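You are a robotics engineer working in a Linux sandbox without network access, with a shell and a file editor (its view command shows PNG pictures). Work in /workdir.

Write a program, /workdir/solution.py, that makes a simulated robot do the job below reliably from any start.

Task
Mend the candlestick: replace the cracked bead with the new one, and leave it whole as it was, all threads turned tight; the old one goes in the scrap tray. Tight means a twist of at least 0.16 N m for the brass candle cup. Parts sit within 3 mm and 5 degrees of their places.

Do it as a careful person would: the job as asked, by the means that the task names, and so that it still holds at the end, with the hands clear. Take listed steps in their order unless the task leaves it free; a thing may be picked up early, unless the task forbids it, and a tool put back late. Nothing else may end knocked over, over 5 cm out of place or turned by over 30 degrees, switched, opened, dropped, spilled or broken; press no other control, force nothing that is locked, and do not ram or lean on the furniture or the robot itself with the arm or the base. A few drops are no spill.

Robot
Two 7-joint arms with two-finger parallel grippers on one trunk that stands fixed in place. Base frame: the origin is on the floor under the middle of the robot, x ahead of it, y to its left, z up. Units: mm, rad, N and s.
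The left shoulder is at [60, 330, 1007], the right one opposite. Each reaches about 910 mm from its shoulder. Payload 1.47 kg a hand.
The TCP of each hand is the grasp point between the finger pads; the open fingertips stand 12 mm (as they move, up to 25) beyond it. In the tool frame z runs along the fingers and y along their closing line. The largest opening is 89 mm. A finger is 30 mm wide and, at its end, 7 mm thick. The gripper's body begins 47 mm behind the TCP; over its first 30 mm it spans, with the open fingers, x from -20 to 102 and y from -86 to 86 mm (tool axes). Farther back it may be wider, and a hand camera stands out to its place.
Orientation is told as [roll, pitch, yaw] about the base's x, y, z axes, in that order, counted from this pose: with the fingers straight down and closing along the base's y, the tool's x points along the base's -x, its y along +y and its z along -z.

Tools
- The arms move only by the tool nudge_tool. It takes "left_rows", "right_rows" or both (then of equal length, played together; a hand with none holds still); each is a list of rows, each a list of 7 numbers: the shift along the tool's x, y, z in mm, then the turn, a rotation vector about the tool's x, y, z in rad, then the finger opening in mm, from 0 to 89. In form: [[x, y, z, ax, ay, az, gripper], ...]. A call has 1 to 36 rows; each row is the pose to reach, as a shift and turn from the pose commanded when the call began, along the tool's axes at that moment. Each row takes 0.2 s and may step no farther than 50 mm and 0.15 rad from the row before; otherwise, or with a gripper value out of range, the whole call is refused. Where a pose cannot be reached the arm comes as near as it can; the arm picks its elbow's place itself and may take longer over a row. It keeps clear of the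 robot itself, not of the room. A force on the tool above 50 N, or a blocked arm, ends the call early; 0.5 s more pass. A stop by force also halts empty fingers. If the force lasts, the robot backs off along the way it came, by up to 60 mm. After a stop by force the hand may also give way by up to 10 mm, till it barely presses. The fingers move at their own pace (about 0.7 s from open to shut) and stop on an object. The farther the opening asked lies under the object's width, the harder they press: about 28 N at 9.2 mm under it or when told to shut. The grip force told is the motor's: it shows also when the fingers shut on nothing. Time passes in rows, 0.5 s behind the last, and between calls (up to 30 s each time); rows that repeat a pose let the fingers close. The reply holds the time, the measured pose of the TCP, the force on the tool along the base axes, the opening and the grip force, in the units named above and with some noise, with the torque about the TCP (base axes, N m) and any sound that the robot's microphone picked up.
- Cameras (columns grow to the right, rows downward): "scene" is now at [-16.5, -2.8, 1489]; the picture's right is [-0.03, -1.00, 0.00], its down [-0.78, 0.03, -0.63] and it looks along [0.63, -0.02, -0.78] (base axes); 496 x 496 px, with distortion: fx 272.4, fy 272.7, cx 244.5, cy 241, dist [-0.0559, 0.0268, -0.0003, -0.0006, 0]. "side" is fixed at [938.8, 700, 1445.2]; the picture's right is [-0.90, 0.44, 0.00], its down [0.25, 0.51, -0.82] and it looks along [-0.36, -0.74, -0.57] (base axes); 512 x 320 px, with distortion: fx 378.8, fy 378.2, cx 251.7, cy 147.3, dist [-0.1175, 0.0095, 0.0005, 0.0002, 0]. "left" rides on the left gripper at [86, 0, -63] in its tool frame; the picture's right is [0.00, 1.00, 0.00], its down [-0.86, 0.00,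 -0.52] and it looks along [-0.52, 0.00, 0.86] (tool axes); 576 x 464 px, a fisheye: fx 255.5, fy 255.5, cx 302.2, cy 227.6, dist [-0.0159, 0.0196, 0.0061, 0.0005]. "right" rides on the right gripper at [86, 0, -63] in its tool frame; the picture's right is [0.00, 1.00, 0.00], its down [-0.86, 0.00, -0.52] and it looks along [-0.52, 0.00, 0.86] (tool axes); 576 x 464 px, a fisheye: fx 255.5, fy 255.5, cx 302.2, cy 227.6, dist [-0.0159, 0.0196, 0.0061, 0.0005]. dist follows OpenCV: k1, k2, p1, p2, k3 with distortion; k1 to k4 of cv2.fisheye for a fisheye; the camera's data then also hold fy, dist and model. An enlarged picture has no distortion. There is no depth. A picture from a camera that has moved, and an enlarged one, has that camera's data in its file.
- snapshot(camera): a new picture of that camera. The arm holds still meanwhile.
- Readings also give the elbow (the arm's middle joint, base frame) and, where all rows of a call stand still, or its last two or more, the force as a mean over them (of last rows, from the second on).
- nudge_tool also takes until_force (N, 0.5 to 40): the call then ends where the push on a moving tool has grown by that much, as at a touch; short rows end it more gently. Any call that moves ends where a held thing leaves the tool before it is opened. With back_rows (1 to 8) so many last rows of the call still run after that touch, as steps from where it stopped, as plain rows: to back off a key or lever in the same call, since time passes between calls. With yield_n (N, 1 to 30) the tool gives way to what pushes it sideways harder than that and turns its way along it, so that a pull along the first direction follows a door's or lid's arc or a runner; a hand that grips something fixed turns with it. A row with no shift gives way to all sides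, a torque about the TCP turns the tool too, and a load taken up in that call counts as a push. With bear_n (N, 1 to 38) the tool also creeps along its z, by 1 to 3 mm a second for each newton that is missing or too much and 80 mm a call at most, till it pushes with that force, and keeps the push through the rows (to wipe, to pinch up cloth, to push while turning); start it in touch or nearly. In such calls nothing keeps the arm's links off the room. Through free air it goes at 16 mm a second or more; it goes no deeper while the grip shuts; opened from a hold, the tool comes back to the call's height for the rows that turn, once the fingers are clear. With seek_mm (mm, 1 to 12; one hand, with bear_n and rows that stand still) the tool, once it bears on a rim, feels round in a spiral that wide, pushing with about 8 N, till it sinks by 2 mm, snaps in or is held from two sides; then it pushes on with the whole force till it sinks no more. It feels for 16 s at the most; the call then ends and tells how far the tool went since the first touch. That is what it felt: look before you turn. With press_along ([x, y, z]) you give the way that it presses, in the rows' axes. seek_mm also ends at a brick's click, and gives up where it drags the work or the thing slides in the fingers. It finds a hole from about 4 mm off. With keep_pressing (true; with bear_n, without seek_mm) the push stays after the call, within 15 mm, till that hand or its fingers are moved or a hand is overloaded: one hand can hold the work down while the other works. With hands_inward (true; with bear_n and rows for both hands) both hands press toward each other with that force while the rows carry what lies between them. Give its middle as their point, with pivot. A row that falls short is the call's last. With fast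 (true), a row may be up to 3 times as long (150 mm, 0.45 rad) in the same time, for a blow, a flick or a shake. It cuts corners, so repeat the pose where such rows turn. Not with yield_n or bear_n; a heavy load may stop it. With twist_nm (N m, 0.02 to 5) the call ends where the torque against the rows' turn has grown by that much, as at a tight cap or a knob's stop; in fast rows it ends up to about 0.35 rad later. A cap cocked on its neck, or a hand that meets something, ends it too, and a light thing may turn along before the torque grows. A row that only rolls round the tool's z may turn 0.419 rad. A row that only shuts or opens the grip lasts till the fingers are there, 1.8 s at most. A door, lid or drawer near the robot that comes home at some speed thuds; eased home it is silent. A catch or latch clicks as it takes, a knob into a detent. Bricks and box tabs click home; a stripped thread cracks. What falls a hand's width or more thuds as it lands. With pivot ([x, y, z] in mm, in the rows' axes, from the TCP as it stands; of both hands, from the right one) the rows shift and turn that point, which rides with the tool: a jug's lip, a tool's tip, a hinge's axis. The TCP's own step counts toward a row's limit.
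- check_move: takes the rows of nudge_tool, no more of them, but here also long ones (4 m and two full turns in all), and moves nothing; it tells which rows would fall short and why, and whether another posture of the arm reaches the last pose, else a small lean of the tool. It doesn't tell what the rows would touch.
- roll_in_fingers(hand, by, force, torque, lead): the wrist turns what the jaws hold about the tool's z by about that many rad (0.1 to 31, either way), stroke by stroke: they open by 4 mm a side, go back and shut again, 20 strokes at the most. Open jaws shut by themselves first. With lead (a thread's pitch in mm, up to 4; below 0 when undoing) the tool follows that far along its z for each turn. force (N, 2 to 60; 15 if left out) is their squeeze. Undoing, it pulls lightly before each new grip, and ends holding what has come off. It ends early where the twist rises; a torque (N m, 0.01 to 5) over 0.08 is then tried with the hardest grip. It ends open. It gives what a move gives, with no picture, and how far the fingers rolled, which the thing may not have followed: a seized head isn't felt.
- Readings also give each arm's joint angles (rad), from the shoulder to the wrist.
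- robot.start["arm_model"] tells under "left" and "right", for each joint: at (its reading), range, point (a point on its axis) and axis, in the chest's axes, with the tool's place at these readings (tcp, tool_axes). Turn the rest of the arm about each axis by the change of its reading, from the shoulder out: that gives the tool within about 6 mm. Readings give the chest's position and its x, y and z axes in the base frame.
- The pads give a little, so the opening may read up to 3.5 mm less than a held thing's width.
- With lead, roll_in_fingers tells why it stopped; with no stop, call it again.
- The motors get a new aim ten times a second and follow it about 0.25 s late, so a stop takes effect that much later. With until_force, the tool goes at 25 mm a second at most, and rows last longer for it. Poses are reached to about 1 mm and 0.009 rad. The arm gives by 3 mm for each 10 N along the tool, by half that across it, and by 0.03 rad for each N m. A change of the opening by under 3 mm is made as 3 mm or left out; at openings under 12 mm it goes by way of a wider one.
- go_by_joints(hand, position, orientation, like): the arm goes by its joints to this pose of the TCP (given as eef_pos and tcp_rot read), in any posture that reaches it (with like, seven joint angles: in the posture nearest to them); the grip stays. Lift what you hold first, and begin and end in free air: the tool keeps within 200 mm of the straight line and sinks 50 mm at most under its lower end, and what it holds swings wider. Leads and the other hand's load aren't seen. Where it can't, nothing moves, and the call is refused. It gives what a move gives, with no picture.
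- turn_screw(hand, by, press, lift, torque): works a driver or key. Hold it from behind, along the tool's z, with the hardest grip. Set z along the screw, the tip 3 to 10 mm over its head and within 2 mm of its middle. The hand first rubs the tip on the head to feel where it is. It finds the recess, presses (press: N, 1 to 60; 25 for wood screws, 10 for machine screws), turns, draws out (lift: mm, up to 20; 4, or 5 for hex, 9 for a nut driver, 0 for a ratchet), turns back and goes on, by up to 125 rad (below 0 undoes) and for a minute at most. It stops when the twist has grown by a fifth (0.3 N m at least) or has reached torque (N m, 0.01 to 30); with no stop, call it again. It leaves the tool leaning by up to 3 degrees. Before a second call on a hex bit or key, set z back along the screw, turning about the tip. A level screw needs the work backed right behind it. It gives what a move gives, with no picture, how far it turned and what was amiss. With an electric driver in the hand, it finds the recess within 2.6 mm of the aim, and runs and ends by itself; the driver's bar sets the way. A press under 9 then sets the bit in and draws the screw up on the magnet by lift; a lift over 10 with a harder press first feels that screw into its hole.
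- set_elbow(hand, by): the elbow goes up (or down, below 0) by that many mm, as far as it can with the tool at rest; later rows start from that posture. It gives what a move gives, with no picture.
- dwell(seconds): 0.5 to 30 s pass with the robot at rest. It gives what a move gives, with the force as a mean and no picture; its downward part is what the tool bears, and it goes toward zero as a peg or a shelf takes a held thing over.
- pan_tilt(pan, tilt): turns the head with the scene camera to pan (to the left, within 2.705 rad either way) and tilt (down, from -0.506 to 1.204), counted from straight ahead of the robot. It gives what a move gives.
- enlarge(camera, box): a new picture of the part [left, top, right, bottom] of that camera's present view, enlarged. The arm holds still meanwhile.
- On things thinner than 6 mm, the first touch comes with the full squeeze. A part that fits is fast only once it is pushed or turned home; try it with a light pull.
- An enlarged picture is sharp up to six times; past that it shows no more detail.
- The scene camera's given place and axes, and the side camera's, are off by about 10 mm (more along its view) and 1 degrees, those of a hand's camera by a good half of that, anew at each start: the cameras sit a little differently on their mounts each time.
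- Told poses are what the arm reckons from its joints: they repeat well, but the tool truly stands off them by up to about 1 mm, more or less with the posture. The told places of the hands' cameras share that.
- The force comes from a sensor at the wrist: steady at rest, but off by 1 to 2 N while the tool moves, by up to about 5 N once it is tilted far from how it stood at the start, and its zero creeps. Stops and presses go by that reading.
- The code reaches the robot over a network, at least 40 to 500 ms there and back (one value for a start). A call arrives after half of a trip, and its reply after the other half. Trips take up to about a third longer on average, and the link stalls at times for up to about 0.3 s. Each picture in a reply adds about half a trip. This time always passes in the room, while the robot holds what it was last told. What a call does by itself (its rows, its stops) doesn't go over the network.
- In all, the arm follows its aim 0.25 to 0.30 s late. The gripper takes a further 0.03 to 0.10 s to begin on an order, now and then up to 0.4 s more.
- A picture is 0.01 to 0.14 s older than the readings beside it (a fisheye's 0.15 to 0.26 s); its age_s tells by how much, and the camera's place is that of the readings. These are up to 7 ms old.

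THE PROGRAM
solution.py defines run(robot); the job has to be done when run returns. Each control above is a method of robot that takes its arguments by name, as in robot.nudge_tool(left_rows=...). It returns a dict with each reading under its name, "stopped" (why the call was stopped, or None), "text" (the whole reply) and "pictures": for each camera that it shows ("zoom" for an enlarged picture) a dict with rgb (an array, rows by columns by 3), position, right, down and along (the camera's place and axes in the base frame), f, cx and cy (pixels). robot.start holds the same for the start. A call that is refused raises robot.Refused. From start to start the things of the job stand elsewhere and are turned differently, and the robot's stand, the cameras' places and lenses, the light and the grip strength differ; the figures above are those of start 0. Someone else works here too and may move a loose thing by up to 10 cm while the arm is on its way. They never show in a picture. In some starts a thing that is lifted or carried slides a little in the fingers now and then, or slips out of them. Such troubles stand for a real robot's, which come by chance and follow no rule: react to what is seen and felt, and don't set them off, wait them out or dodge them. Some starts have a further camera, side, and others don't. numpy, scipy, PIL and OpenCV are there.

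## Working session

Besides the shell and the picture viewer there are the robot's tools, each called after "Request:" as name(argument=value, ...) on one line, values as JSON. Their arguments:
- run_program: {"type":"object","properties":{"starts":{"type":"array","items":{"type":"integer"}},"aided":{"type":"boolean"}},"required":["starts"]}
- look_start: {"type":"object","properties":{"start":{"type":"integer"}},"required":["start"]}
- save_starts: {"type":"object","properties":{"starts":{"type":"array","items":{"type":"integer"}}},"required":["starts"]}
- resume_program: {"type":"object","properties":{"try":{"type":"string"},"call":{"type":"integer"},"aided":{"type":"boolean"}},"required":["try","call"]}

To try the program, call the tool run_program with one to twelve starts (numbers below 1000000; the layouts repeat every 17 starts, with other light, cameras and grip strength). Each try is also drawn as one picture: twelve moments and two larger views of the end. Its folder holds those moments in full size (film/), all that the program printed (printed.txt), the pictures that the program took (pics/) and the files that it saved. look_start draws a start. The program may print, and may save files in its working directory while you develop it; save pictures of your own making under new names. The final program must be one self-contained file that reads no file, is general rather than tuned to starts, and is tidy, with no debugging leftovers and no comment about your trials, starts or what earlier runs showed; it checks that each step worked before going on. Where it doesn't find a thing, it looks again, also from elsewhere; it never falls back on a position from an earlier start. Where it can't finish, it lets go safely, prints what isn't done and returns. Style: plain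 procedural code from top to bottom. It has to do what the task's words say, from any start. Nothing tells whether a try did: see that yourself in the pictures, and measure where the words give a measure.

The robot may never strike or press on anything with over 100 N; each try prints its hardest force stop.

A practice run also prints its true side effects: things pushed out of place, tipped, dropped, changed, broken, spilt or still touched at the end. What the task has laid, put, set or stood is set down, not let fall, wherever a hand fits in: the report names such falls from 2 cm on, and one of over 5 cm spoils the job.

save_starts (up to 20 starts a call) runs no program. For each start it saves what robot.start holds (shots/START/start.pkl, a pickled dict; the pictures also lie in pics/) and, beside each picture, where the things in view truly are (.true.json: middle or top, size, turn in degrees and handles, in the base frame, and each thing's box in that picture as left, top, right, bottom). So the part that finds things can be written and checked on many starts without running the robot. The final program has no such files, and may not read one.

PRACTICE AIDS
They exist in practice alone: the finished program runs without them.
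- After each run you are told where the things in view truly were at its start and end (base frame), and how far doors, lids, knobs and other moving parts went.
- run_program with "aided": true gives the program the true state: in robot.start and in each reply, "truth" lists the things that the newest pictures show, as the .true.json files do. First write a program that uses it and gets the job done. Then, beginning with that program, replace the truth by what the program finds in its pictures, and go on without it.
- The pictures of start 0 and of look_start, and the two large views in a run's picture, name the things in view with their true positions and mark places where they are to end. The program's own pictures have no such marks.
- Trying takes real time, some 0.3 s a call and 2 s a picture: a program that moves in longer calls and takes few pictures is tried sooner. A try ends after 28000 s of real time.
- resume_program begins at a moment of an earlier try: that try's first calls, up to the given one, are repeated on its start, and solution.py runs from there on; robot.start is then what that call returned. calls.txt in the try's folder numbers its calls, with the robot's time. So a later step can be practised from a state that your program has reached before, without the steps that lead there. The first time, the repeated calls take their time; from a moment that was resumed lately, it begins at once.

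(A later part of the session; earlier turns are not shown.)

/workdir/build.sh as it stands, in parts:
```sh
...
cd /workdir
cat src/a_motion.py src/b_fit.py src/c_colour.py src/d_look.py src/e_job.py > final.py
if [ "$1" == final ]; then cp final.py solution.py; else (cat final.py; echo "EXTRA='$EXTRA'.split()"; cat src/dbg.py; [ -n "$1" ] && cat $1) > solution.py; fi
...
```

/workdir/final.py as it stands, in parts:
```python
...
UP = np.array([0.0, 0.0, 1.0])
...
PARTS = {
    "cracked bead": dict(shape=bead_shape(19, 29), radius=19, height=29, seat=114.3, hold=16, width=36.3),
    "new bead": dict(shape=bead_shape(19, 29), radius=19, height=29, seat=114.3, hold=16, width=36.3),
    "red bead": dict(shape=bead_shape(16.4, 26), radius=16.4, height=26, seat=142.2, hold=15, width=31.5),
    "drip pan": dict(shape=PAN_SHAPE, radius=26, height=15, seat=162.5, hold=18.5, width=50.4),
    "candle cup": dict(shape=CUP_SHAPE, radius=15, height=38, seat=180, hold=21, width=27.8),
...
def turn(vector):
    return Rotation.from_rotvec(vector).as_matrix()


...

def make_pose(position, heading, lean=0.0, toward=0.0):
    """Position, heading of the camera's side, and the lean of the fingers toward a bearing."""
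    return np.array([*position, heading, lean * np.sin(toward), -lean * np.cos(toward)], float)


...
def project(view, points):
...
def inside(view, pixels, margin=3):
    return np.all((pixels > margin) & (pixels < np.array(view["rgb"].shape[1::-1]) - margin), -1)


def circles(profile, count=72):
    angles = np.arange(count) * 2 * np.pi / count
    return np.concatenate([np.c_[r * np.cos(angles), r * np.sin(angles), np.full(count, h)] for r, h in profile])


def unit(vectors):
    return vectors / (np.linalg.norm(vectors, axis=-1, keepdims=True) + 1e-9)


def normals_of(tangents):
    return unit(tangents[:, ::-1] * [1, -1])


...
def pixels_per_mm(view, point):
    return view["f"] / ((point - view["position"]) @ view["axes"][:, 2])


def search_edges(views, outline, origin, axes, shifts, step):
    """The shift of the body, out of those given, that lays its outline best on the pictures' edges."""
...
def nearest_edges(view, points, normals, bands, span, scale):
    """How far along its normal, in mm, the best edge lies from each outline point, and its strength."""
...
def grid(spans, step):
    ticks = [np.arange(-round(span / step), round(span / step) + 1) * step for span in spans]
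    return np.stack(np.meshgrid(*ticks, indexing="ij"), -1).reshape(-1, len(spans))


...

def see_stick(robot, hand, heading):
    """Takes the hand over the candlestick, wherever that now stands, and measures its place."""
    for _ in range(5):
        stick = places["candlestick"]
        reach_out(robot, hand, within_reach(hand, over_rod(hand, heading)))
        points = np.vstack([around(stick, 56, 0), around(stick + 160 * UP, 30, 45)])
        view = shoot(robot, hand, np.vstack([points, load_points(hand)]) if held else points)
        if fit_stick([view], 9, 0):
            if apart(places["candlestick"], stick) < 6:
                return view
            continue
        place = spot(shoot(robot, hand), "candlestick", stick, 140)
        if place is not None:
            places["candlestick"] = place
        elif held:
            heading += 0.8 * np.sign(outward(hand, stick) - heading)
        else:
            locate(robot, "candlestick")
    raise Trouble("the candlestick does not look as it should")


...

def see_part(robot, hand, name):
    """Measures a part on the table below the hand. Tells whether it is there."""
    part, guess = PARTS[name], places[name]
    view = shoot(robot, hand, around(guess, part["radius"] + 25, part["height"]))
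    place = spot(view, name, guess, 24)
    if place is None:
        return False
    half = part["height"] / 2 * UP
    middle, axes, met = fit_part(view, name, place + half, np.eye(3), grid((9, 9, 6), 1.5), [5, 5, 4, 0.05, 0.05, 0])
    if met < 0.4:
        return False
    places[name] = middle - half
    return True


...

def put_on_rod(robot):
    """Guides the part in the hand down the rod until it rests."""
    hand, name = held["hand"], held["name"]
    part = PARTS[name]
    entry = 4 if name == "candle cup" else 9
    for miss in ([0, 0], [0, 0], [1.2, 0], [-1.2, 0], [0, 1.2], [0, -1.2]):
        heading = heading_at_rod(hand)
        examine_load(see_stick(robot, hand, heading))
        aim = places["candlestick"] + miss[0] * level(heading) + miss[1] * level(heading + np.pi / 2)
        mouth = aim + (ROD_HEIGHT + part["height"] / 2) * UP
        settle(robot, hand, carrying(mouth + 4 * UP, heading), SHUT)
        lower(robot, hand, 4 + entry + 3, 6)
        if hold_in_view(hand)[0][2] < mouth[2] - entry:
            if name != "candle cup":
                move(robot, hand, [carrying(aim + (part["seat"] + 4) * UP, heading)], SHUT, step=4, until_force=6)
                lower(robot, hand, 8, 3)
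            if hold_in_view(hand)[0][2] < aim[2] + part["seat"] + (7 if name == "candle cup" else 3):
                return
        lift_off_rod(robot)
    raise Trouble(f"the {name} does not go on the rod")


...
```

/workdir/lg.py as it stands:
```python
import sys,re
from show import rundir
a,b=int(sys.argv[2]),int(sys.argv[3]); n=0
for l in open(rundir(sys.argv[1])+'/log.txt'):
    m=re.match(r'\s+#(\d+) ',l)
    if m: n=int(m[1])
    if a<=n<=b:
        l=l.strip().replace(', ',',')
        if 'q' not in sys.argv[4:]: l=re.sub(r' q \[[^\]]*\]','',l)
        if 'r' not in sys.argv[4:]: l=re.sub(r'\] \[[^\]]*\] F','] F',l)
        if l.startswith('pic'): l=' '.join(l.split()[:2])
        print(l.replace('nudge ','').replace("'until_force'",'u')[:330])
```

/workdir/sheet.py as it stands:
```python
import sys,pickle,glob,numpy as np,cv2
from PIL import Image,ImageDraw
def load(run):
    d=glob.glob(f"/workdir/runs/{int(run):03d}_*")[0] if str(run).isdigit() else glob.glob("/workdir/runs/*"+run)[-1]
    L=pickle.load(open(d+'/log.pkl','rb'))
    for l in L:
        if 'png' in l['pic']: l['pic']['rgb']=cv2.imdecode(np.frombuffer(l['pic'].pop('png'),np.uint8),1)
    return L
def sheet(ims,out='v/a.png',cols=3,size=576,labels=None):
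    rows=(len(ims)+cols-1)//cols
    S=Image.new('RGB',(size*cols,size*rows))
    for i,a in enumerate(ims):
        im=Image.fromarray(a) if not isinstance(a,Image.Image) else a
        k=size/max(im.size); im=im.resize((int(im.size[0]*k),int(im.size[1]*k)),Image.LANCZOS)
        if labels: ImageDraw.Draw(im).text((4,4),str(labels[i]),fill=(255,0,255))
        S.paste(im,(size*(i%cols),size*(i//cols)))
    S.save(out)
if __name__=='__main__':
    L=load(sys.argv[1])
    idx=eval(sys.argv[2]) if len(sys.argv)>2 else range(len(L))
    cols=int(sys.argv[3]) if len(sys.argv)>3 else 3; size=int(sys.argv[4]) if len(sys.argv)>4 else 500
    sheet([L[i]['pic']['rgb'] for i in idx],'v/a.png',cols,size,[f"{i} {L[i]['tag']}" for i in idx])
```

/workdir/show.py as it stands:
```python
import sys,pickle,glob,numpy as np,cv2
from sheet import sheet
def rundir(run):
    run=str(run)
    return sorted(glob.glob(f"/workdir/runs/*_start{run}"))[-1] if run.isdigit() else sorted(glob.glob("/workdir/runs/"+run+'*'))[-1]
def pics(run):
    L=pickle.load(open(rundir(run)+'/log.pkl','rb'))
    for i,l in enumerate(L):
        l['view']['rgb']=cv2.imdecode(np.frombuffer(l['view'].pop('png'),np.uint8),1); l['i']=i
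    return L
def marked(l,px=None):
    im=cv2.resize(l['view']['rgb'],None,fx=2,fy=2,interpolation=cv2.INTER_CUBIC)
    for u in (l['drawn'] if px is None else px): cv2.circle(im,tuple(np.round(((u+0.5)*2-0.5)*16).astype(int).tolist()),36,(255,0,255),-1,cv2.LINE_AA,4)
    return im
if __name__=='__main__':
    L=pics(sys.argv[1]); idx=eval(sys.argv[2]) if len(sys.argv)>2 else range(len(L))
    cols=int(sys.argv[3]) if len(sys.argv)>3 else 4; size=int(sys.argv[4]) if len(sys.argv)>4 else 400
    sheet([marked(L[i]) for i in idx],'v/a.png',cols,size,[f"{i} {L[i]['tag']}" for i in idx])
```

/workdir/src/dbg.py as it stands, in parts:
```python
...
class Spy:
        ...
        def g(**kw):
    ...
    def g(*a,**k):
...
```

Request:
run_program(starts=[1,2,3,4,5,8,9], aided=true)

```text
start 1: the program ran to its end; ended at 658 s after 240 calls; force stops 0; side effects: none; picture: runs/022_start1/film.png
truly, at the start (base frame, mm): candlestick foot middle [562.0, 90.0, 825.0], turned -134.0 degrees; blue glass bead middle [562.0, 90.0, 783.0], turned -134.0 degrees; green glass bead middle [562.0, 90.0, 824.0], turned -134.0 degrees; new bead middle [838.0, 183.0, 759.0], turned -130.0 degrees; red glass bead middle [562.0, 90.0, 882.0], turned -134.0 degrees; brass drip pan middle [562.0, 90.0, 902.0], turned -134.0 degrees; brass candle cup middle [562.0, 90.0, 920.0], turned -134.0 degrees; cracked bead middle [562.0, 90.0, 854.0], turned -134.0 degrees; scrap tray top [590.0, -138.0, 744.0], turned -135.0 degrees
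truly, at the end (base frame, mm): candlestick foot middle [562.0, 91.0, 825.0], turned -134.0 degrees; blue glass bead middle [562.0, 92.0, 783.0], turned -134.0 degrees; brass spacer middle [562.0, 92.0, 804.0], turned -135.0 degrees; green glass bead middle [562.0, 92.0, 824.0], turned -135.0 degrees; new bead middle [562.0, 92.0, 854.0], turned 168.0 degrees; red glass bead middle [562.0, 92.0, 882.0], turned -167.0 degrees; brass drip pan middle [562.0, 92.0, 902.0], turned 169.0 degrees; brass candle cup middle [562.0, 91.0, 920.0], turned -113.0 degrees; cracked bead middle [584.0, -136.0, 758.0], turned -129.0 degrees; scrap tray top [590.0, -138.0, 744.0], turned -135.0 degrees
The candlestick is mended.

start 2: the program ran to its end; ended at 29 s after 17 calls; force stops 0; side effects: none; picture: runs/022_start2/film.png
truly, at the start (base frame, mm): candlestick foot middle [467.0, -28.0, 825.0], turned -80.0 degrees; blue glass bead middle [467.0, -28.0, 783.0], turned -80.0 degrees; green glass bead middle [467.0, -28.0, 824.0], turned -80.0 degrees; new bead middle [501.0, 214.0, 759.0], turned -60.0 degrees; red glass bead middle [467.0, -28.0, 882.0], turned -80.0 degrees; brass drip pan middle [467.0, -28.0, 902.0], turned -80.0 degrees; brass candle cup middle [467.0, -28.0, 920.0], turned -80.0 degrees; cracked bead middle [467.0, -28.0, 854.0], turned -80.0 degrees; scrap tray top [565.0, -230.0, 744.0], turned -90.0 degrees; repair tray middle [466.0, 165.0, 746.0], turned -60.0 degrees
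truly, at the end (base frame, mm): candlestick foot middle [467.0, -28.0, 825.0], turned -80.0 degrees; blue glass bead middle [467.0, -28.0, 783.0], turned -80.0 degrees; green glass bead middle [467.0, -28.0, 824.0], turned -80.0 degrees; new bead middle [501.0, 214.0, 759.0], turned -60.0 degrees; red glass bead middle [467.0, -28.0, 882.0], turned -80.0 degrees; brass drip pan middle [467.0, -28.0, 902.0], turned -80.0 degrees; brass candle cup middle [467.0, -28.0, 920.0], turned -80.0 degrees; cracked bead middle [467.0, -28.0, 854.0], turned -80.0 degrees; scrap tray top [565.0, -230.0, 744.0], turned -90.0 degrees; repair tray middle [466.0, 165.0, 746.0], turned -60.0 degrees; leaflet middle [741.0, -32.0, 873.0], turned -89.0 degrees; scrap tray middle [565.0, -230.0, 754.0], turned -90.0 degrees; folded purple t-shirt middle [495.0, 472.0, 771.0], turned -89.0 degrees; folded purple t-shirt middle [486.0, 475.0, 750.0], turned -91.0 degrees
Not done: the candlestick could not be measured

start 3: the program ran to its end; ended at 301 s after 75 calls; force stops 0; side effects: cs foot is still touched; picture: runs/022_start3/film.png
truly, at the start (base frame, mm): candlestick foot middle [376.0, -156.0, 825.0], turned -48.0 degrees; blue glass bead middle [376.0, -156.0, 783.0], turned -48.0 degrees; brass spacer middle [376.0, -156.0, 804.0], turned -48.0 degrees; green glass bead middle [376.0, -156.0, 824.0], turned -48.0 degrees; new bead middle [520.0, 165.0, 759.0], turned -78.0 degrees; red glass bead middle [376.0, -156.0, 882.0], turned -48.0 degrees; brass drip pan middle [375.0, -156.0, 902.0], turned -48.0 degrees; brass candle cup middle [376.0, -156.0, 920.0], turned -48.0 degrees; cracked bead middle [376.0, -156.0, 854.0], turned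 -48.0 degrees; scrap tray top [520.0, -55.0, 744.0], turned 100.0 degrees; repair tray middle [471.0, 129.0, 746.0], turned -78.0 degrees; scrap tray middle [520.0, -55.0, 754.0], turned 100.0 degrees; leaflet middle [736.0, -46.0, 873.0], turned -90.0 degrees
truly, at the end (base frame, mm): candlestick foot middle [403.0, -149.0, 825.0], turned -1.0 degrees; blue glass bead middle [403.0, -148.0, 783.0], turned -2.0 degrees; brass spacer middle [403.0, -149.0, 804.0], turned -2.0 degrees; green glass bead middle [403.0, -149.0, 824.0], turned -2.0 degrees; new bead middle [520.0, 165.0, 759.0], turned -78.0 degrees; red glass bead middle [403.0, -149.0, 882.0], turned -2.0 degrees; brass drip pan middle [403.0, -148.0, 903.0], turned -2.0 degrees; brass candle cup middle [402.0, -133.0, 919.0], turned 157.0 degrees; cracked bead middle [403.0, -149.0, 854.0], turned -2.0 degrees; scrap tray top [520.0, -55.0, 744.0], turned 100.0 degrees; scrap tray middle [520.0, -55.0, 754.0], turned 100.0 degrees; repair tray middle [471.0, 129.0, 746.0], turned -78.0 degrees; leaflet middle [736.0, -46.0, 873.0], turned -90.0 degrees
Not done: the candle cup does not come off its thread

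start 4: the program ran to its end; ended at 607 s after 223 calls; force stops 0; side effects: none; picture: runs/022_start4/film.png
truly, at the start (base frame, mm): candlestick foot middle [459.0, -217.0, 825.0], turned -166.0 degrees; blue glass bead middle [459.0, -217.0, 783.0], turned -166.0 degrees; green glass bead middle [459.0, -217.0, 824.0], turned -166.0 degrees; new bead middle [781.0, -43.0, 759.0], turned -153.0 degrees; red glass bead middle [459.0, -217.0, 882.0], turned -166.0 degrees; brass drip pan middle [459.0, -217.0, 902.0], turned -166.0 degrees; brass candle cup middle [459.0, -217.0, 920.0], turned -166.0 degrees; cracked bead middle [459.0, -217.0, 854.0], turned -166.0 degrees; scrap tray top [555.0, -315.0, 744.0], turned -135.0 degrees; scrap tray middle [555.0, -315.0, 754.0], turned -135.0 degrees; leaflet middle [795.0, -321.0, 873.0], turned -135.0 degrees
truly, at the end (base frame, mm): candlestick foot middle [453.0, -208.0, 825.0], turned 176.0 degrees; blue glass bead middle [453.0, -208.0, 783.0], turned 176.0 degrees; green glass bead middle [452.0, -209.0, 824.0], turned 175.0 degrees; new bead middle [452.0, -208.0, 854.0], turned -101.0 degrees; red glass bead middle [452.0, -209.0, 882.0], turned -151.0 degrees; brass drip pan middle [452.0, -208.0, 902.0], turned -174.0 degrees; brass candle cup middle [453.0, -208.0, 920.0], turned -129.0 degrees; cracked bead middle [549.0, -312.0, 758.0], turned -165.0 degrees; scrap tray top [555.0, -315.0, 744.0], turned -135.0 degrees
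The candlestick is mended.

start 5: the program ran to its end; ended at 209 s after 44 calls; force stops 0; side effects: cs cup is still touched; picture: runs/022_start5/film.png
truly, at the start (base frame, mm): candlestick foot middle [572.0, 146.0, 825.0], turned -131.0 degrees; blue glass bead middle [572.0, 146.0, 783.0], turned -131.0 degrees; green glass bead middle [572.0, 146.0, 824.0], turned -131.0 degrees; new bead middle [851.0, 162.0, 759.0], turned -143.0 degrees; red glass bead middle [572.0, 146.0, 882.0], turned -131.0 degrees; brass drip pan middle [572.0, 146.0, 902.0], turned -131.0 degrees; brass candle cup middle [572.0, 146.0, 920.0], turned -131.0 degrees; cracked bead middle [572.0, 146.0, 854.0], turned -131.0 degrees; scrap tray top [702.0, 32.0, 744.0], turned -174.0 degrees
truly, at the end (base frame, mm): candlestick foot middle [572.0, 147.0, 825.0], turned -130.0 degrees; blue glass bead middle [572.0, 147.0, 783.0], turned -130.0 degrees; brass spacer middle [572.0, 147.0, 804.0], turned -131.0 degrees; green glass bead middle [572.0, 147.0, 824.0], turned -130.0 degrees; new bead middle [851.0, 162.0, 759.0], turned -143.0 degrees; red glass bead middle [572.0, 147.0, 882.0], turned -130.0 degrees; brass drip pan middle [572.0, 147.0, 902.0], turned -130.0 degrees; brass candle cup middle [455.0, -73.0, 754.0], turned 47.0 degrees; cracked bead middle [572.0, 147.0, 854.0], turned -130.0 degrees; scrap tray top [702.0, 32.0, 744.0], turned -174.0 degrees; scrap tray middle [702.0, 32.0, 754.0], turned -174.0 degrees; repair tray middle [798.0, 191.0, 746.0], turned -143.0 degrees; leaflet middle [853.0, -115.0, 873.0], turned -137.0 degrees
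Not done: the candle cup has slipped out of the fingers

start 8: the program ran to its end; ended at 344 s after 124 calls; force stops 0; side effects: cs orange is still touched; picture: runs/022_start8/film.png
truly, at the start (base frame, mm): candlestick foot middle [472.0, -220.0, 825.0], turned -114.0 degrees; blue glass bead middle [472.0, -220.0, 783.0], turned -114.0 degrees; green glass bead middle [472.0, -220.0, 824.0], turned -114.0 degrees; new bead middle [849.0, -13.0, 759.0], turned -134.0 degrees; red glass bead middle [472.0, -219.0, 882.0], turned -114.0 degrees; brass drip pan middle [472.0, -219.0, 902.0], turned -114.0 degrees; brass candle cup middle [472.0, -220.0, 920.0], turned -114.0 degrees; cracked bead middle [472.0, -220.0, 854.0], turned -114.0 degrees; scrap tray top [597.0, -57.0, 744.0], turned -31.0 degrees
truly, at the end (base frame, mm): candlestick foot middle [473.0, -220.0, 825.0], turned -114.0 degrees; blue glass bead middle [473.0, -220.0, 783.0], turned -114.0 degrees; green glass bead middle [473.0, -220.0, 824.0], turned -114.0 degrees; new bead middle [547.0, -163.0, 817.0], turned 116.0 degrees; red glass bead middle [373.0, -174.0, 753.0], turned -117.0 degrees; brass drip pan middle [668.0, -195.0, 748.0], turned -113.0 degrees; brass candle cup middle [458.0, -111.0, 759.0], turned -3.0 degrees; cracked bead middle [592.0, -56.0, 758.0], turned -114.0 degrees; scrap tray top [597.0, -57.0, 744.0], turned -31.0 degrees; scrap tray middle [597.0, -57.0, 754.0], turned -31.0 degrees; repair tray middle [792.0, 7.0, 746.0], turned -134.0 degrees; leaflet middle [856.0, -257.0, 873.0], turned -137.0 degrees
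Not done: the new bead could not be set down

start 9: the program ran to its end; ended at 382 s after 141 calls; force stops 0; side effects: cs orange is still touched; picture: runs/022_start9/film.png
truly, at the start (base frame, mm): candlestick foot middle [678.0, -79.0, 825.0], turned 171.0 degrees; blue glass bead middle [678.0, -79.0, 783.0], turned 171.0 degrees; green glass bead middle [678.0, -79.0, 824.0], turned 171.0 degrees; new bead middle [859.0, 82.0, 759.0], turned -113.0 degrees; red glass bead middle [678.0, -79.0, 882.0], turned 171.0 degrees; brass drip pan middle [678.0, -79.0, 902.0], turned 171.0 degrees; brass candle cup middle [678.0, -79.0, 920.0], turned 171.0 degrees; cracked bead middle [678.0, -79.0, 854.0], turned 171.0 degrees; scrap tray top [462.0, -110.0, 744.0], turned 74.0 degrees; scrap tray middle [462.0, -110.0, 754.0], turned 74.0 degrees
truly, at the end (base frame, mm): candlestick foot middle [680.0, -79.0, 825.0], turned 172.0 degrees; blue glass bead middle [680.0, -79.0, 783.0], turned 172.0 degrees; green glass bead middle [680.0, -79.0, 824.0], turned 172.0 degrees; new bead middle [649.0, -286.0, 814.0], turned -143.0 degrees; red glass bead middle [583.0, -203.0, 753.0], turned 16.0 degrees; brass drip pan middle [589.0, 1.0, 748.0], turned 175.0 degrees; brass candle cup middle [665.0, -190.0, 759.0], turned -77.0 degrees; cracked bead middle [462.0, -110.0, 758.0], turned 173.0 degrees; scrap tray top [462.0, -110.0, 744.0], turned 74.0 degrees; leaflet middle [840.0, -278.0, 873.0], turned -134.0 degrees; scrap tray middle [462.0, -110.0, 754.0], turned 74.0 degrees; repair tray middle [804.0, 79.0, 746.0], turned -113.0 degrees
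Not done: the new bead could not be set down
```

```bash
cd /workdir && export OMP_NUM_THREADS=1; echo == 2; python3 lg.py 2 5 17 | grep -v "^#"; echo == 3; python3 lg.py 3 48 75 | cut -c1-230; grep -c "locate" runs/022_start3/log.txt;  echo == 5; python3 lg.py 5 40 44 r
```

```text
== 2
pic 2
fit fit_mount [2] [-6.38 -6.57  8.99] [-0.   -0.15] 0.87
pic 3
blob 3 green [([465.0,-19.0,740.0],0.47)]
pic 4
pic 5
pic 6
fit fit_stick [4,5,6] [467.67 -28.34 740.22] [-0.02  0.01] 0.38
fit fit_stick [4,5,6] [467.52 -28.67 740.37] [0.02 0.07] 0.29
! survey Trouble('the candlestick could not be measured')
== 3
#49 r t79.8 [372.0,-148.2,972.3] F [-0.1,0.0,0.0] T [0.0,-0.01,0.0] w 60.1 g 0.1
pic 20
#51 r t83.8 [372.2,-149.1,971.7] F [-0.2,0.0,-0.1] T [0.0,-0.02,0.01] w 60.1 g 0.0
pic 21
#53 r t88.7 [372.0,-149.2,971.6] F [-0.2,-0.1,0.1] T [-0.01,-0.02,0.01] w 60.1 g 0.1
#54 r t91.1 [372.2,-148.5,972.2] F [-0.3,0.1,0.0] T [-0.02,-0.03,-0.01] w 60.1 g 0.0
pic 22
fit fit_stick [20,21,22] [ 376.06 -156.41  741.02] [0.05 0.04] 0.59
fit fit_stick [20,21,22] [ 375.85 -156.76  740.9 ] [0.08 0.15] 0.62
fit fit_mount [3,20,21,22] [0.04 0.07 0.12] [-0.25 -0.27] 0.92
fit fit_stick [20,21,22] [ 376.17 -156.02  740.75] [-0.04 -0.07] 0.71
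fit fit_stick [20,21,22] [ 376.2  -155.95  740.79] [-0.06 -0.08] 0.74
fit fit_mount [3,20,21,22] [ 0.02  0.03 -0.03] [-0.01  0.  ] 0.93
fit fit_stick [20,21,22] [ 376.19 -156.01  740.69] [-0.04 -0.05] 0.71
fit fit_stick [20,21,22] [ 376.22 -155.95  740.74] [-0.06 -0.07] 0.76
> unscrew_cup [] #55
#56 r t96.8 [376.2,-156.9,972.3] F [-0.2,0.0,-0.2] T [-0.01,-0.02,0.01] w 60.1 g 0.1
pic 23
fit fit_stick [23] [ 376.2  -155.98  740.74] [0.06 0.05] 0.84
fit fit_stick [23] [ 376.15 -155.97  740.74] [0.05 0.03] 0.82
> hold_foot [] #57
#58 l t101.7 [305.0,-44.7,1038.8] F [-0.8,1.0,0.0] T [-0.11,-0.09,0.04] w 0.0 g 21.6
#59 l t104.0 [303.6,-44.6,886.0] F [-0.8,0.7,0.5] T [-0.04,-0.05,0.05] w 0.0 g 22.1
#60 l t110.0 [349.6,-115.4,785.7] F [-0.9,1.3,0.2] T [-0.13,-0.09,0.03] w 0.0 g 22.1 {u: 5}
#61 l t112.8 [349.1,-115.7,771.8] F [-0.9,0.9,0.5] T [-0.06,-0.07,0.05] w 0.0 g 22.2 {u: 5} ["stopped in row 10 (left hand): the force on the tool changed by as much as was asked; the commanded pose now lies on the row's line,as f
#62 l t115.3 [349.2,-115.8,771.7] F [-5.0,3.8,12.2] T [-0.12,-0.09,0.0] w 0.0 g 21.7 {'bear_n': 12,'keep_pressing': True}
> grip_on_rod ['candle cup'] #62
#63 r t116.5 [376.5,-155.9,972.7] F [-0.2,-0.1,-0.1] T [0.02,-0.03,-0.01] w 60.1 g 0.0
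pic 24
fit fit_stick [24] [ 376.28 -156.05  740.74] [0.07 0.04] 0.81
fit fit_stick [24] [ 376.22 -156.05  740.74] [0.06 0.03] 0.78
#65 r t118.7 [376.2,-155.8,972.8] F [-0.3,0.0,-0.1] T [0.0,-0.04,-0.01] w 44.6 g 0.1
#66 r t121.1 [376.9,-156.2,944.7] F [-0.2,-0.1,0.1] T [0.01,-0.02,0.0] w 44.6 g 0.2 {u: 4}
#67 r t122.4 [376.5,-156.4,942.0] F [-0.2,-0.2,0.0] T [0.04,-0.04,-0.01] w 44.6 g 0.0
#68 r t123.8 [375.8,-155.3,941.1] F [-0.1,-0.2,0.1] T [0.02,-0.01,0.01] w 44.6 g 0.0
#69 r t125.2 [376.0,-156.3,942.3] F [-0.2,-0.1,0.1] T [0.0,-0.01,0.0] w 44.6 g 0.0
#70 r t126.6 [376.9,-155.4,941.4] F [-0.3,-0.1,0.0] T [0.01,-0.04,0.0] w 44.6 g 0.1
#71 r t128.0 [376.8,-155.4,941.6] F [-2.6,0.9,0.1] T [0.0,-0.03,-0.01] w 28.1 g 27.4
#72 roll_ r t193.3 [375.9,-156.1,944.9] F [-0.3,-0.3,-0.3] T [0.05,-0.04,0.0] w 42.1 g 0.2 {'by': -31,'force': 25,'lead': -1} ['fingers rolled: -15.184','strokes: 6']
#73 roll_ r t275.6 [380.9,-156.5,948.7] F [-0.2,-0.1,-0.3] T [0.01,-0.03,0.0] w 42.8 g 0.0 {'by': -31,'force': 25,'lead': -1} ['fingers rolled: -14.172','strokes: 7']
#74 roll_ r t298.4 [381.5,-157.8,947.6] F [-0.3,0.0,-0.3] T [-0.01,-0.03,0.01] w 0.0 g 22.1 {'by': -31,'force': 25,'lead': -1} ['fingers rolled: -0.384','strokes: 2','stopped: the grip shut on nothing']
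#75 roll_ r t300.7 [381.5,-157.8,947.6] F [-0.3,0.1,-0.4] T [-0.01,-0.03,0.0] w 0.0 g 22.0 {'by': -31,'force': 25,'lead': -1} ['fingers rolled: 0.0','strokes: 0','stopped: the jaws are shut,and hold nothing']
! unscrew_cup Trouble('the candle cup does not come off its thread')
19
== 5
#40 r t196.8 [474.0,56.3,1040.2] [0.7,0.003,-0.822] F [0.2,-0.4,1.3] T [-0.06,0.11,0.04] w 59.9 g 0.1
#41 r t202.1 [351.4,-374.7,1118.0] [-0.068,0.077,3.136] F [0.4,0.1,-0.1] T [0.0,0.04,0.0] w 59.9 g 0.0
#42 r t203.7 [330.6,-450.3,1130.0] [-0.002,-0.002,2.749] F [0.4,-0.5,-0.4] T [0.07,0.06,-0.01] w 59.9 g 0.2
> lift_off_rod [] #42
#43 l t205.7 [572.4,146.4,976.6] [0.01,0.0,-0.709] F [0.0,-0.1,-0.6] T [0.01,0.0,-0.01] w 27.5 g 27.7 {u: 5}
> lay_down [] #43
spot [556.72  36.17 739.73] [-1.13  0.    0.01]
#44 l t209.2 [565.0,92.3,977.0] [0.0,0.005,-2.462] F [0.3,0.3,0.5] T [-0.05,0.03,-0.01] w 0.0 g 22.2  ['heard: thud','stopped in row 15 (left hand): the held thing left the tool; the commanded pose is now the measured one']
! lay_down Lost('the candle cup has slipped out of the fingers')
```

```bash
cd /workdir && export OMP_NUM_THREADS=1; python3 - <<'EOF'
from show import *
A=pics(2);B=pics(3);C=pics(8);D=pics(9)
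ims=[A[3],A[4],A[5],B[-1],B[-2],C[-1],C[-6],D[-1]]
sheet([marked(l) for l in ims],'v/a.png',4,400,[f"{l['i']} {l['tag']}" for l in ims])
EOF
```

```text
(no output)
```

View /workdir/v/a.png

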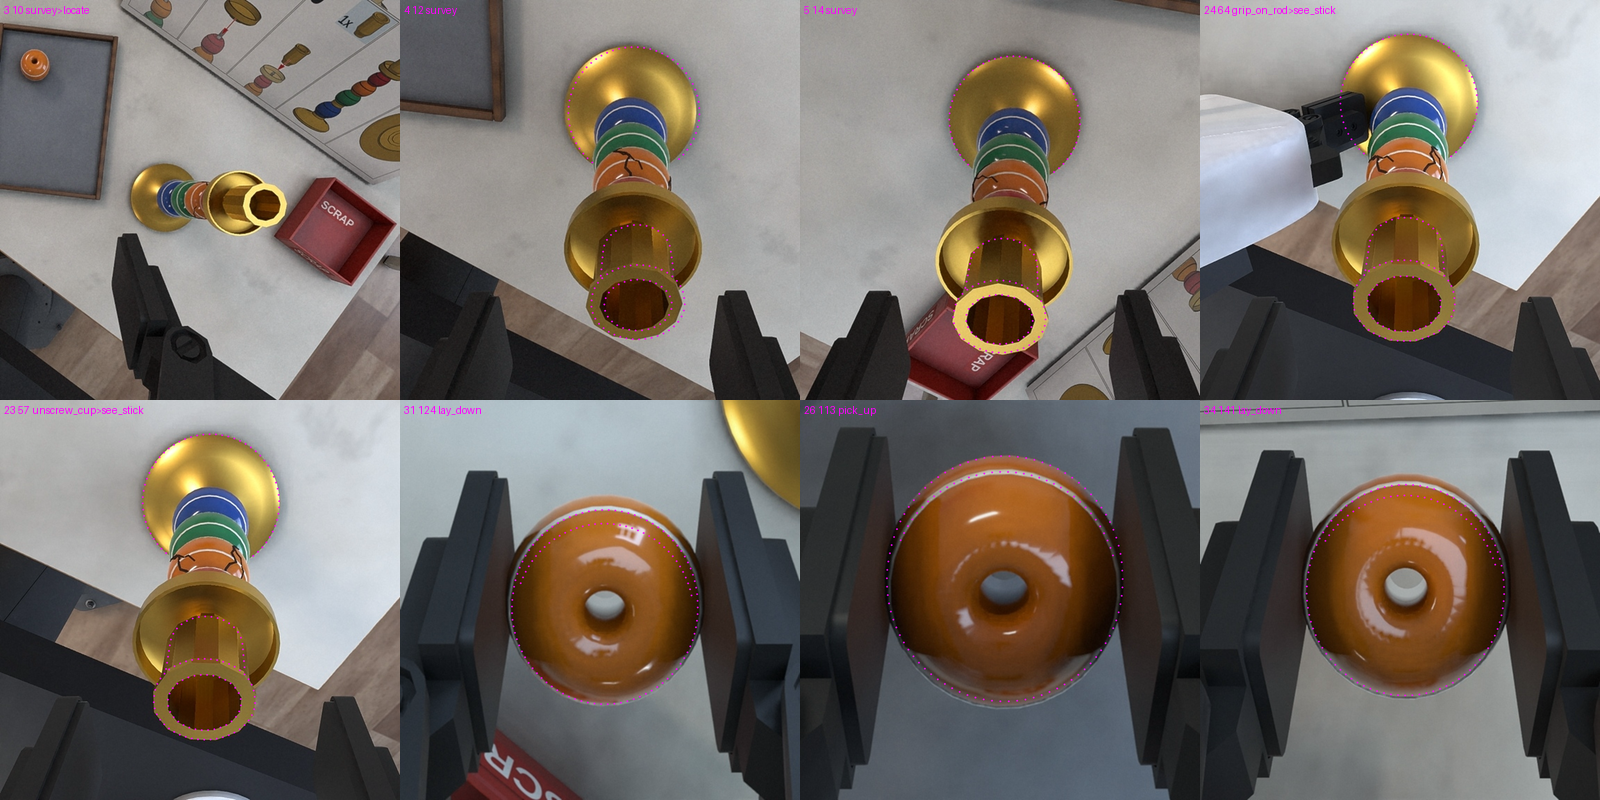

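```bash
cd /workdir && export OMP_NUM_THREADS=1; ls runs/022_start3/film; tail -5 runs/022_start3/calls.txt | cut -c1-200; grep -h "roll_" runs/022_start{1,4,5,8,9}/log.txt | sed 's/\] \[[^F]*F/] F/; s/q \[[^]]*\]//; s/T \[[^]]*\]//; s/{[^}]*}//' | cut -c1-200; python3 lg.py 3 0 48 | grep -E "blob|locate" | head -30
```

```text
00_0s.png
01_9s.png
02_27s.png
03_38s.png
04_49s.png
05_60s.png
06_71s.png
07_91s.png
08_104s.png
09_117s.png
10_276s.png
11_301s.png
71 128.0 s nudge_tool
72 193.3 s roll_in_fingers
73 275.6 s roll_in_fingers
74 298.4 s roll_in_fingers
75 300.7 s roll_in_fingers
    #37 roll_ l t135.0 [561.9, 90.4, 942.7] F [0.1, -0.2, 0.1]  w 42.0 g 0.0   ['fingers rolled: -15.184', 'strokes: 6']
    #38 roll_ l t194.6 [561.1, 90.9, 949.6] F [0.7, -0.5, -0.6]  w 27.5 g 26.6   ['fingers rolled: -12.741', 'strokes: 5', 'stopped: it has come off its thread and is still held']
    #198 roll_ l t535.6 [561.6, 91.5, 944.1] F [0.4, 0.1, 0.1]  w 43.2 g 0.1   ['fingers rolled: 18.151', 'strokes: 7']
    #199 roll_ l t583.4 [561.4, 91.4, 944.4] F [0.7, -0.4, 0.3]  w 42.0 g 0.1   ['fingers rolled: 6.388', 'strokes: 5', 'stopped: the twist at the wrist rose to the torque asked for']
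    #36 roll_ r t130.0 [459.6, -216.7, 944.6] F [0.1, 0.0, -0.2]  w 43.6 g 0.0   ['fingers rolled: -15.184', 'strokes: 6']
    #37 roll_ r t188.9 [459.4, -216.4, 951.1] F [0.5, 0.3, -1.3]  w 28.3 g 28.5   ['fingers rolled: -12.566', 'strokes: 5', 'stopped: it has come off its thread and is still held']
    #182 roll_ r t490.2 [455.5, -207.6, 947.4] F [0.0, 0.4, -0.1]  w 43.2 g 0.0   ['fingers rolled: 19.635', 'strokes: 7']
    #183 roll_ r t538.2 [453.2, -207.5, 947.0] F [0.5, -0.2, 0.1]  w 42.0 g 0.0   ['fingers rolled: 4.416', 'strokes: 5', 'stopped: the twist at the wrist rose to the torque asked for']
    #37 roll_ l t132.8 [572.0, 146.4, 943.3] F [0.4, 0.2, 0.7]  w 42.5 g 0.1   ['fingers rolled: -15.184', 'strokes: 6']
    #38 roll_ l t192.0 [572.5, 146.5, 950.9] F [-0.1, -0.2, -0.5]  w 27.5 g 27.9   ['fingers rolled: -12.741', 'strokes: 5', 'stopped: it has come off its thread and is still held']
    #34 roll_ r t127.8 [472.9, -220.4, 943.1] F [0.2, 0.3, 0.2]  w 43.2 g 0.1   ['fingers rolled: -15.184', 'strokes: 6']
    #35 roll_ r t186.1 [474.0, -220.2, 950.3] F [0.2, 0.5, -0.9]  w 27.6 g 27.8   ['fingers rolled: -12.566', 'strokes: 5', 'stopped: it has come off its thread and is still held']
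    #32 roll_ r t127.3 [679.1, -79.2, 942.7] F [-0.3, -0.2, 0.0]  w 43.5 g 0.0   ['fingers rolled: -15.533', 'strokes: 6']
    #33 roll_ r t187.0 [679.7, -79.4, 949.7] F [0.1, 0.0, -1.0]  w 28.4 g 28.2   ['fingers rolled: -12.566', 'strokes: 5', 'stopped: it has come off its thread and is still held']
blob 1 green [([390.0,-177.0,740.0],0.56)]
blob 1 red [([550.0,-74.0,740.0],0.97)]
blob 1 orange [([546.0,153.0,740.0],0.93)]
> locate ['candlestick'] #5
blob 4 green [([378.0,-161.0,740.0],0.56)]
blob 5 green [([371.0,-153.0,740.0],0.32)]
blob 7 green [([389.0,-176.0,740.0],0.55),([686.0,-147.0,740.0],0.31)]
blob 8 green [([371.0,-148.0,740.0],0.36)]
blob 9 green [([377.0,-156.0,740.0],0.57)]
blob 10 green [([373.0,-155.0,740.0],0.33)]
blob 12 green [([929.0,124.0,740.0],0.12),([786.0,23.0,740.0],0.09)]
blob 14 green [([384.0,-180.0,740.0],0.59),([678.0,-149.0,740.0],0.3)]
blob 15 green [([369.0,-149.0,740.0],0.41)]
blob 16 green [([381.0,-165.0,740.0],0.53)]
blob 17 green [([370.0,-154.0,740.0],0.33)]
blob 18 green [([366.0,-141.0,740.0],0.69),([442.0,-409.0,740.0],0.21)]
blob 19 green [([372.0,-149.0,740.0],0.51)]
```

View /workdir/runs/022_start3/film.png

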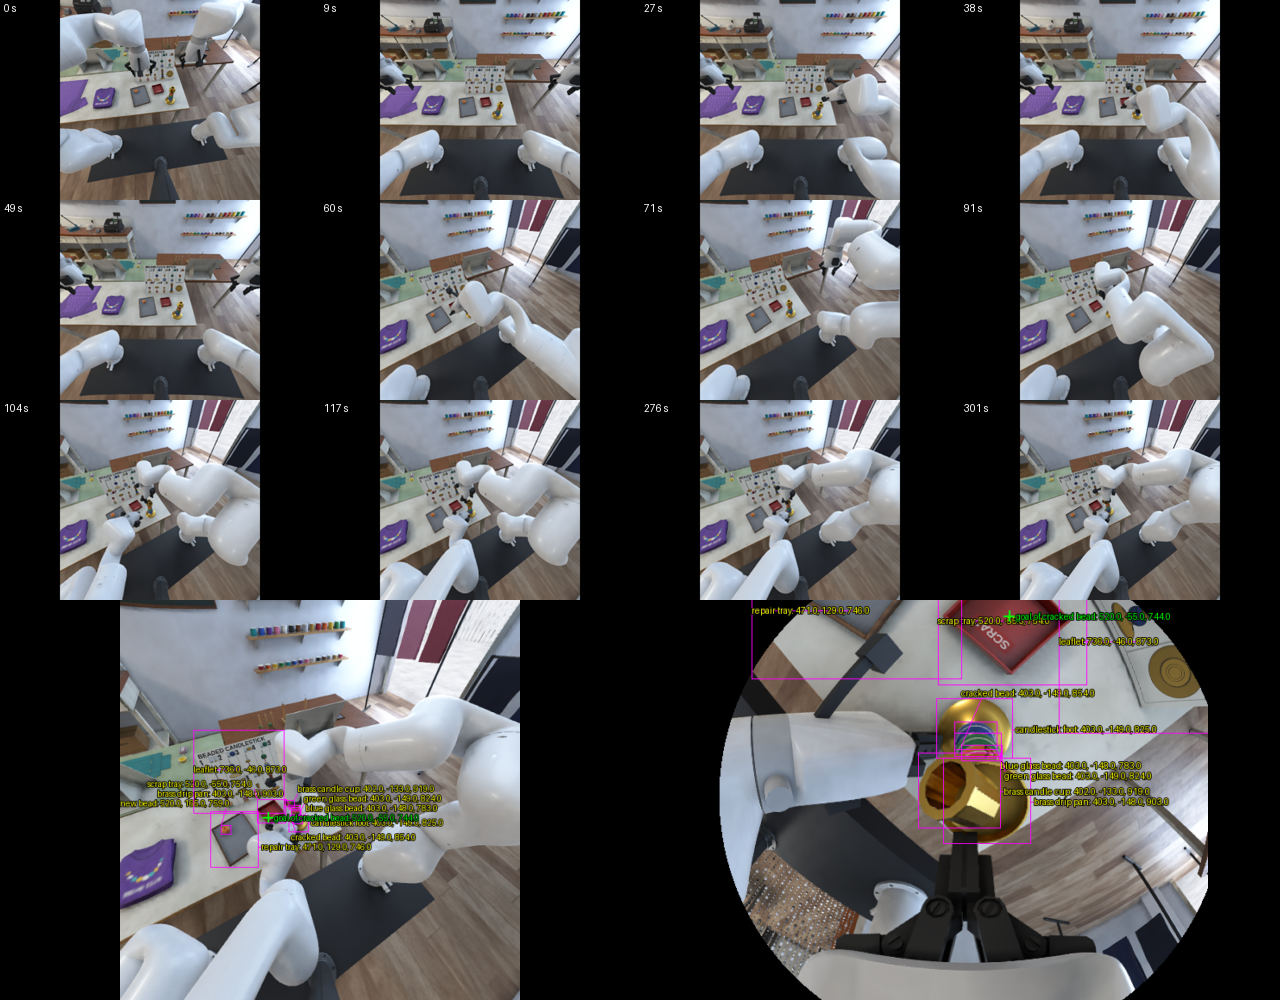

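```bash
cd /workdir && export OMP_NUM_THREADS=1; cat > ba3.py <<'EOF'
from show import *
exec(open('final.py').read())
np.set_printoptions(suppress=True,linewidth=200,precision=2)
which=sys.argv[1]
def sph(r,c,h): return [(r*np.sqrt(1-(s/c)**2),s) for s in np.linspace(-h/2,h/2,13)]
if which=='candle cup':
    PR=dict(rb=(12.8,.5),zb=(-10,2),rl=(15,.5),zl=(19,.05),ri=(10.85,.5),rs=(6,2),zs=(-19,.05))
    def bodies(g): return [([(g['rs'],g['zs']),(g['rs'],-12)],'solid'),([(g['rb'],g['zb']),(g['rb'],15)],'solid'),([(g['rl'],g['zl'])],'solid'),([(g['ri'],g['zl'])],'rim')]
elif which=='drip pan':
    PR=dict(ro=(26,.3),zb=(1,2),zt=(7.5,.05),ri=(24.6,.5),rh=(3.5,.5),zh=(-1.5,1))
    def bodies(g): return [([(g['ro'],g['zb']),(g['ro'],g['zt'])],'solid'),([(g['rh'],g['zh'])],'rim'),([(g['ri'],g['zt'])],'rim')]
else:
    P=PARTS[which]; R,H=P['radius'],P['height']
    PR=dict(r=(R,.3),c=(.89*R,1),zb=(.24*H,.5),rb=(R*np.sqrt(1-(.24*H/.89/R)**2),.4))
    def bodies(g): return [(sph(g['r'],g['c'],H),'solid'),([(g['rb'],-g['zb'])],'band'),([(g['rb'],g['zb'])],'band')]
K=list(PR); G0=np.array([PR[k][0] for k in K],float); GS=np.array([PR[k][1] for k in K]); G=G0.copy(); ng=len(G)
def ids_of(v,o,a):
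    out=[];cov=[]
    for bi,(prof,kind) in list(enumerate(bodies(dict(zip(K,G)))))[::-1]:
        cloud=o+circles(prof)@a.T; px=project(v,cloud).astype(np.float32); order=cv2.convexHull(px,returnPoints=False).ravel(); loop=np.r_[order,order[0]]
        ln=np.r_[0,np.cumsum(np.linalg.norm(np.diff(px[loop],axis=0),axis=1))]; s=np.interp(np.linspace(0,ln[-1],60,endpoint=False),ln,np.arange(len(loop)))
        i=s.astype(int); t=(s-i)[:,None]; p,q=loop[i],loop[i+1]; ring=cloud[p]*(1-t)+cloud[q]*t; seen=project(v,ring); sh=inside(v,seen)
        if kind=='band': sh&=np.sum(unit(ring-o)*unit(v['position']-ring),1)>.3
        for c in cov: sh&=np.array([cv2.pointPolygonTest(c,tuple(map(float,u)),True)<-3 for u in seen])
        out.append((bi,p[sh],q[sh],t[sh],normals_of(np.roll(seen,-1,0)-np.roll(seen,1,0))[sh],np.full(sh.sum(),kind=='band')))
        if kind=='solid': cov.append(px[order])
    return out
def pts(G,o,a,ids):
    B=bodies(dict(zip(K,G))); return o+np.concatenate([(lambda c:c[p]*(1-t)+c[q]*t)(circles(B[bi][0])) for bi,p,q,t,_,_ in ids])@a.T
D=[]; P=PARTS[which]
for run in sys.argv[2:]:
    for l in pics(run):
        S=l['state']; v=l['view']
        if v['camera']!=S['world'].get('worker') or 'dist' in v: continue
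        if S['held'].get('name')==which and ('lay_down' in l['tag'] or 'pick_up' in l['tag'] or 'put_on_rod' in l['tag']) and S['held']['axes'][2,2]<-.97:
            p,R_=v['tool']; first='lay_down' in l['tag'] and which!='new bead'
            D.append(dict(v=v,o=p+R_@[0 if first else S['held']['middle'][0],0,P['hold']],a=R_@S['held']['axes'],sp=[.4,.4,.6,.01,.01,1e-6] if first else [1,1,1,.01,.01,1e-6],kind='hand'+'1'*first))
        elif 'see_part' in l['tag'] and which in S['places'] and np.linalg.norm(project(v,S['places'][which]+P['height']/2*UP)-288)<60:
            D.append(dict(v=v,o=np.r_[S['places'][which][:2],S['world']['table']+P['height']/2+5*(which=='new bead')],a=np.eye(3),sp=[3,3,.3,1e-3,1e-3,1e-6],kind='table'))
        elif 'see_stick' in l['tag'] and S['stack'][-1:]==[which] and not S['held']:
            D.append(dict(v=v,o=S['places']['candlestick']+P['seat']*UP,a=np.eye(3),sp=[1,1,.3,1e-3,1e-3,1e-6],kind='stack'))
for d in D:
    d['P']=np.zeros(6)
    if d['kind'] in('table','stack'): d['o']=search_edges([d['v']],partial(turned_outline,bodies(dict(zip(K,G)))),d['o'],d['a'],grid((5,5,0),1),1)
n=ng+6*len(D)
for span in [2.5,2.5,2,2,1.5,1.5,1,1,1,.8,.8,.7,.7]:
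    H_=np.zeros((n,n)); b=np.zeros(n); H_[range(ng),range(ng)]=1/GS**2; b[:ng]=(G0-G)/GS**2
    for k,d in enumerate(D):
        Q=d['P']; ix=np.r_[0:ng,ng+6*k:ng+6*k+6]; S=np.array(d['sp']); H_[ix[ng:],ix[ng:]]+=1/S**2; b[ix[ng:]]-=Q/S**2; v=d['v']
        ids=ids_of(v,d['o']+Q[:3],turn(Q[3:])@d['a']); N=np.concatenate([i[4] for i in ids]); Bn=np.concatenate([i[5] for i in ids])
        fn=lambda G,Q: pts(G,d['o']+Q[:3],turn(Q[3:])@d['a'],ids)
        X=fn(G,Q); u=project(v,X); sc=pixels_per_mm(v,d['o']); off,st=nearest_edges(v,X,N,Bn,span,sc); J=np.zeros((len(X),ng+6))
        for j in range(ng+6):
            e=np.zeros(ng+6); e[j]=1e-4; J[:,j]=np.sum((project(v,fn(G+e[:ng],Q+e[ng:]))-u)*N,1)/1e-4/sc
        w=st/(st+.05)/(1+(off/(.4*span))**2)**2/.5**2
        H_[np.ix_(ix,ix)]+=J.T@(J*w[:,None]); b[ix]+=J.T@(w*off); d['px']=u; d['res']=np.median(np.abs(off))
    x=np.linalg.solve(H_,b); G=G+x[:ng]
    for k,d in enumerate(D): d['P']=d['P']+x[ng+6*k:ng+6*k+6]
print(which,{k:round(float(g),2) for k,g in zip(K,G)})
ims=[]
for kind in('hand1','hand','table','stack'):
    E=[d for d in D if d['kind']==kind]
    if not E: continue
    M=np.array([np.r_[d['v']['tool'][1].T@d['P'][:3],57.3*d['v']['tool'][1].T@d['P'][3:],d['res']] for d in E]); print(' ',kind,len(E),M.mean(0),M.std(0))
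    if kind!='hand': ims.append(marked(dict(view=E[-1]['v']),E[-1]['px']))
pickle.dump(ims,open('v/'+which.replace(' ','_')+'.pkl','wb'))
EOF
for p in "candle cup" "drip pan" "red bead" "new bead"; do python3 ba3.py "$p" 021_start0 022_start1 022_start4 022_start8 022_start9; done; python3 -c "
from sheet import *
sheet(pickle.load(open('v/candle_cup.pkl','rb'))+pickle.load(open('v/drip_pan.pkl','rb')),'v/a.png',3,600)"
```

```text
candle cup {'rb': 13.89, 'zb': -8.83, 'rl': 15.22, 'zl': 18.99, 'ri': 10.86, 'rs': 5.95, 'zs': -19.0}
  hand1 5 [ 0.1  -0.02  0.68 -0.06  0.37 -0.    0.14] [0.08 0.05 0.41 0.22 0.24 0.   0.05]
  hand 6 [-0.45  0.    1.18  0.01  0.15 -0.    0.12] [0.37 0.06 0.48 0.3  0.07 0.   0.01]
  table 8 [-0.33 -0.04 -0.05  0.   -0.   -0.    0.1 ] [0.17 0.32 0.05 0.   0.   0.   0.01]
  stack 20 [-0.1   0.06 -0.03 -0.   -0.   -0.    0.12] [0.24 0.29 0.08 0.   0.   0.   0.05]
drip pan {'ro': 24.87, 'zb': -2.8, 'zt': 7.5, 'ri': 24.84, 'rh': 3.65, 'zh': -1.47}
  hand1 5 [ 0.02  0.01 -0.13 -0.04  0.02 -0.    0.06] [0.35 0.03 0.58 0.18 0.16 0.   0.01]
  hand 7 [-0.78 -0.01  0.99  0.01  0.41 -0.    0.05] [0.34 0.05 0.19 0.09 0.43 0.   0.01]
  table 8 [-0.26 -0.03 -0.06 -0.   -0.   -0.    0.05] [0.21 0.28 0.09 0.   0.   0.   0.01]
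  stack 8 [-0.28 -0.   -0.   -0.    0.   -0.    0.08] [0.27 0.33 0.11 0.   0.   0.   0.02]
red bead {'r': 16.22, 'c': 15.65, 'zb': 6.85, 'rb': 14.92}
  hand1 5 [ 0.02  0.03 -0.13 -0.01 -0.13 -0.    0.1 ] [0.21 0.02 0.36 0.02 0.12 0.   0.01]
  hand 6 [ 0.25  0.03  0.34  0.01 -0.07 -0.    0.09] [0.27 0.05 0.24 0.06 0.15 0.   0.01]
  table 8 [ 0.4  -0.14  0.    0.    0.   -0.    0.06] [0.24 0.3  0.05 0.   0.   0.   0.01]
  stack 8 [ 0.42 -0.11  0.04  0.    0.   -0.    0.1 ] [0.3  0.23 0.03 0.   0.   0.   0.02]
new bead {'r': 18.79, 'c': 17.81, 'zb': 7.51, 'rb': 16.94}
  hand 6 [ 0.26 -0.02 -0.26  0.08 -0.08  0.    0.12] [0.41 0.11 0.36 0.08 0.16 0.01 0.04]
  table 9 [ 0.49  0.12  0.14 -0.    0.   -0.    0.16] [0.37 0.21 0.18 0.   0.   0.   0.09]
  stack 3 [ 0.46  0.02 -0.01  0.    0.    0.    0.15] [0.35 0.16 0.03 0.   0.   0.   0.03]
```

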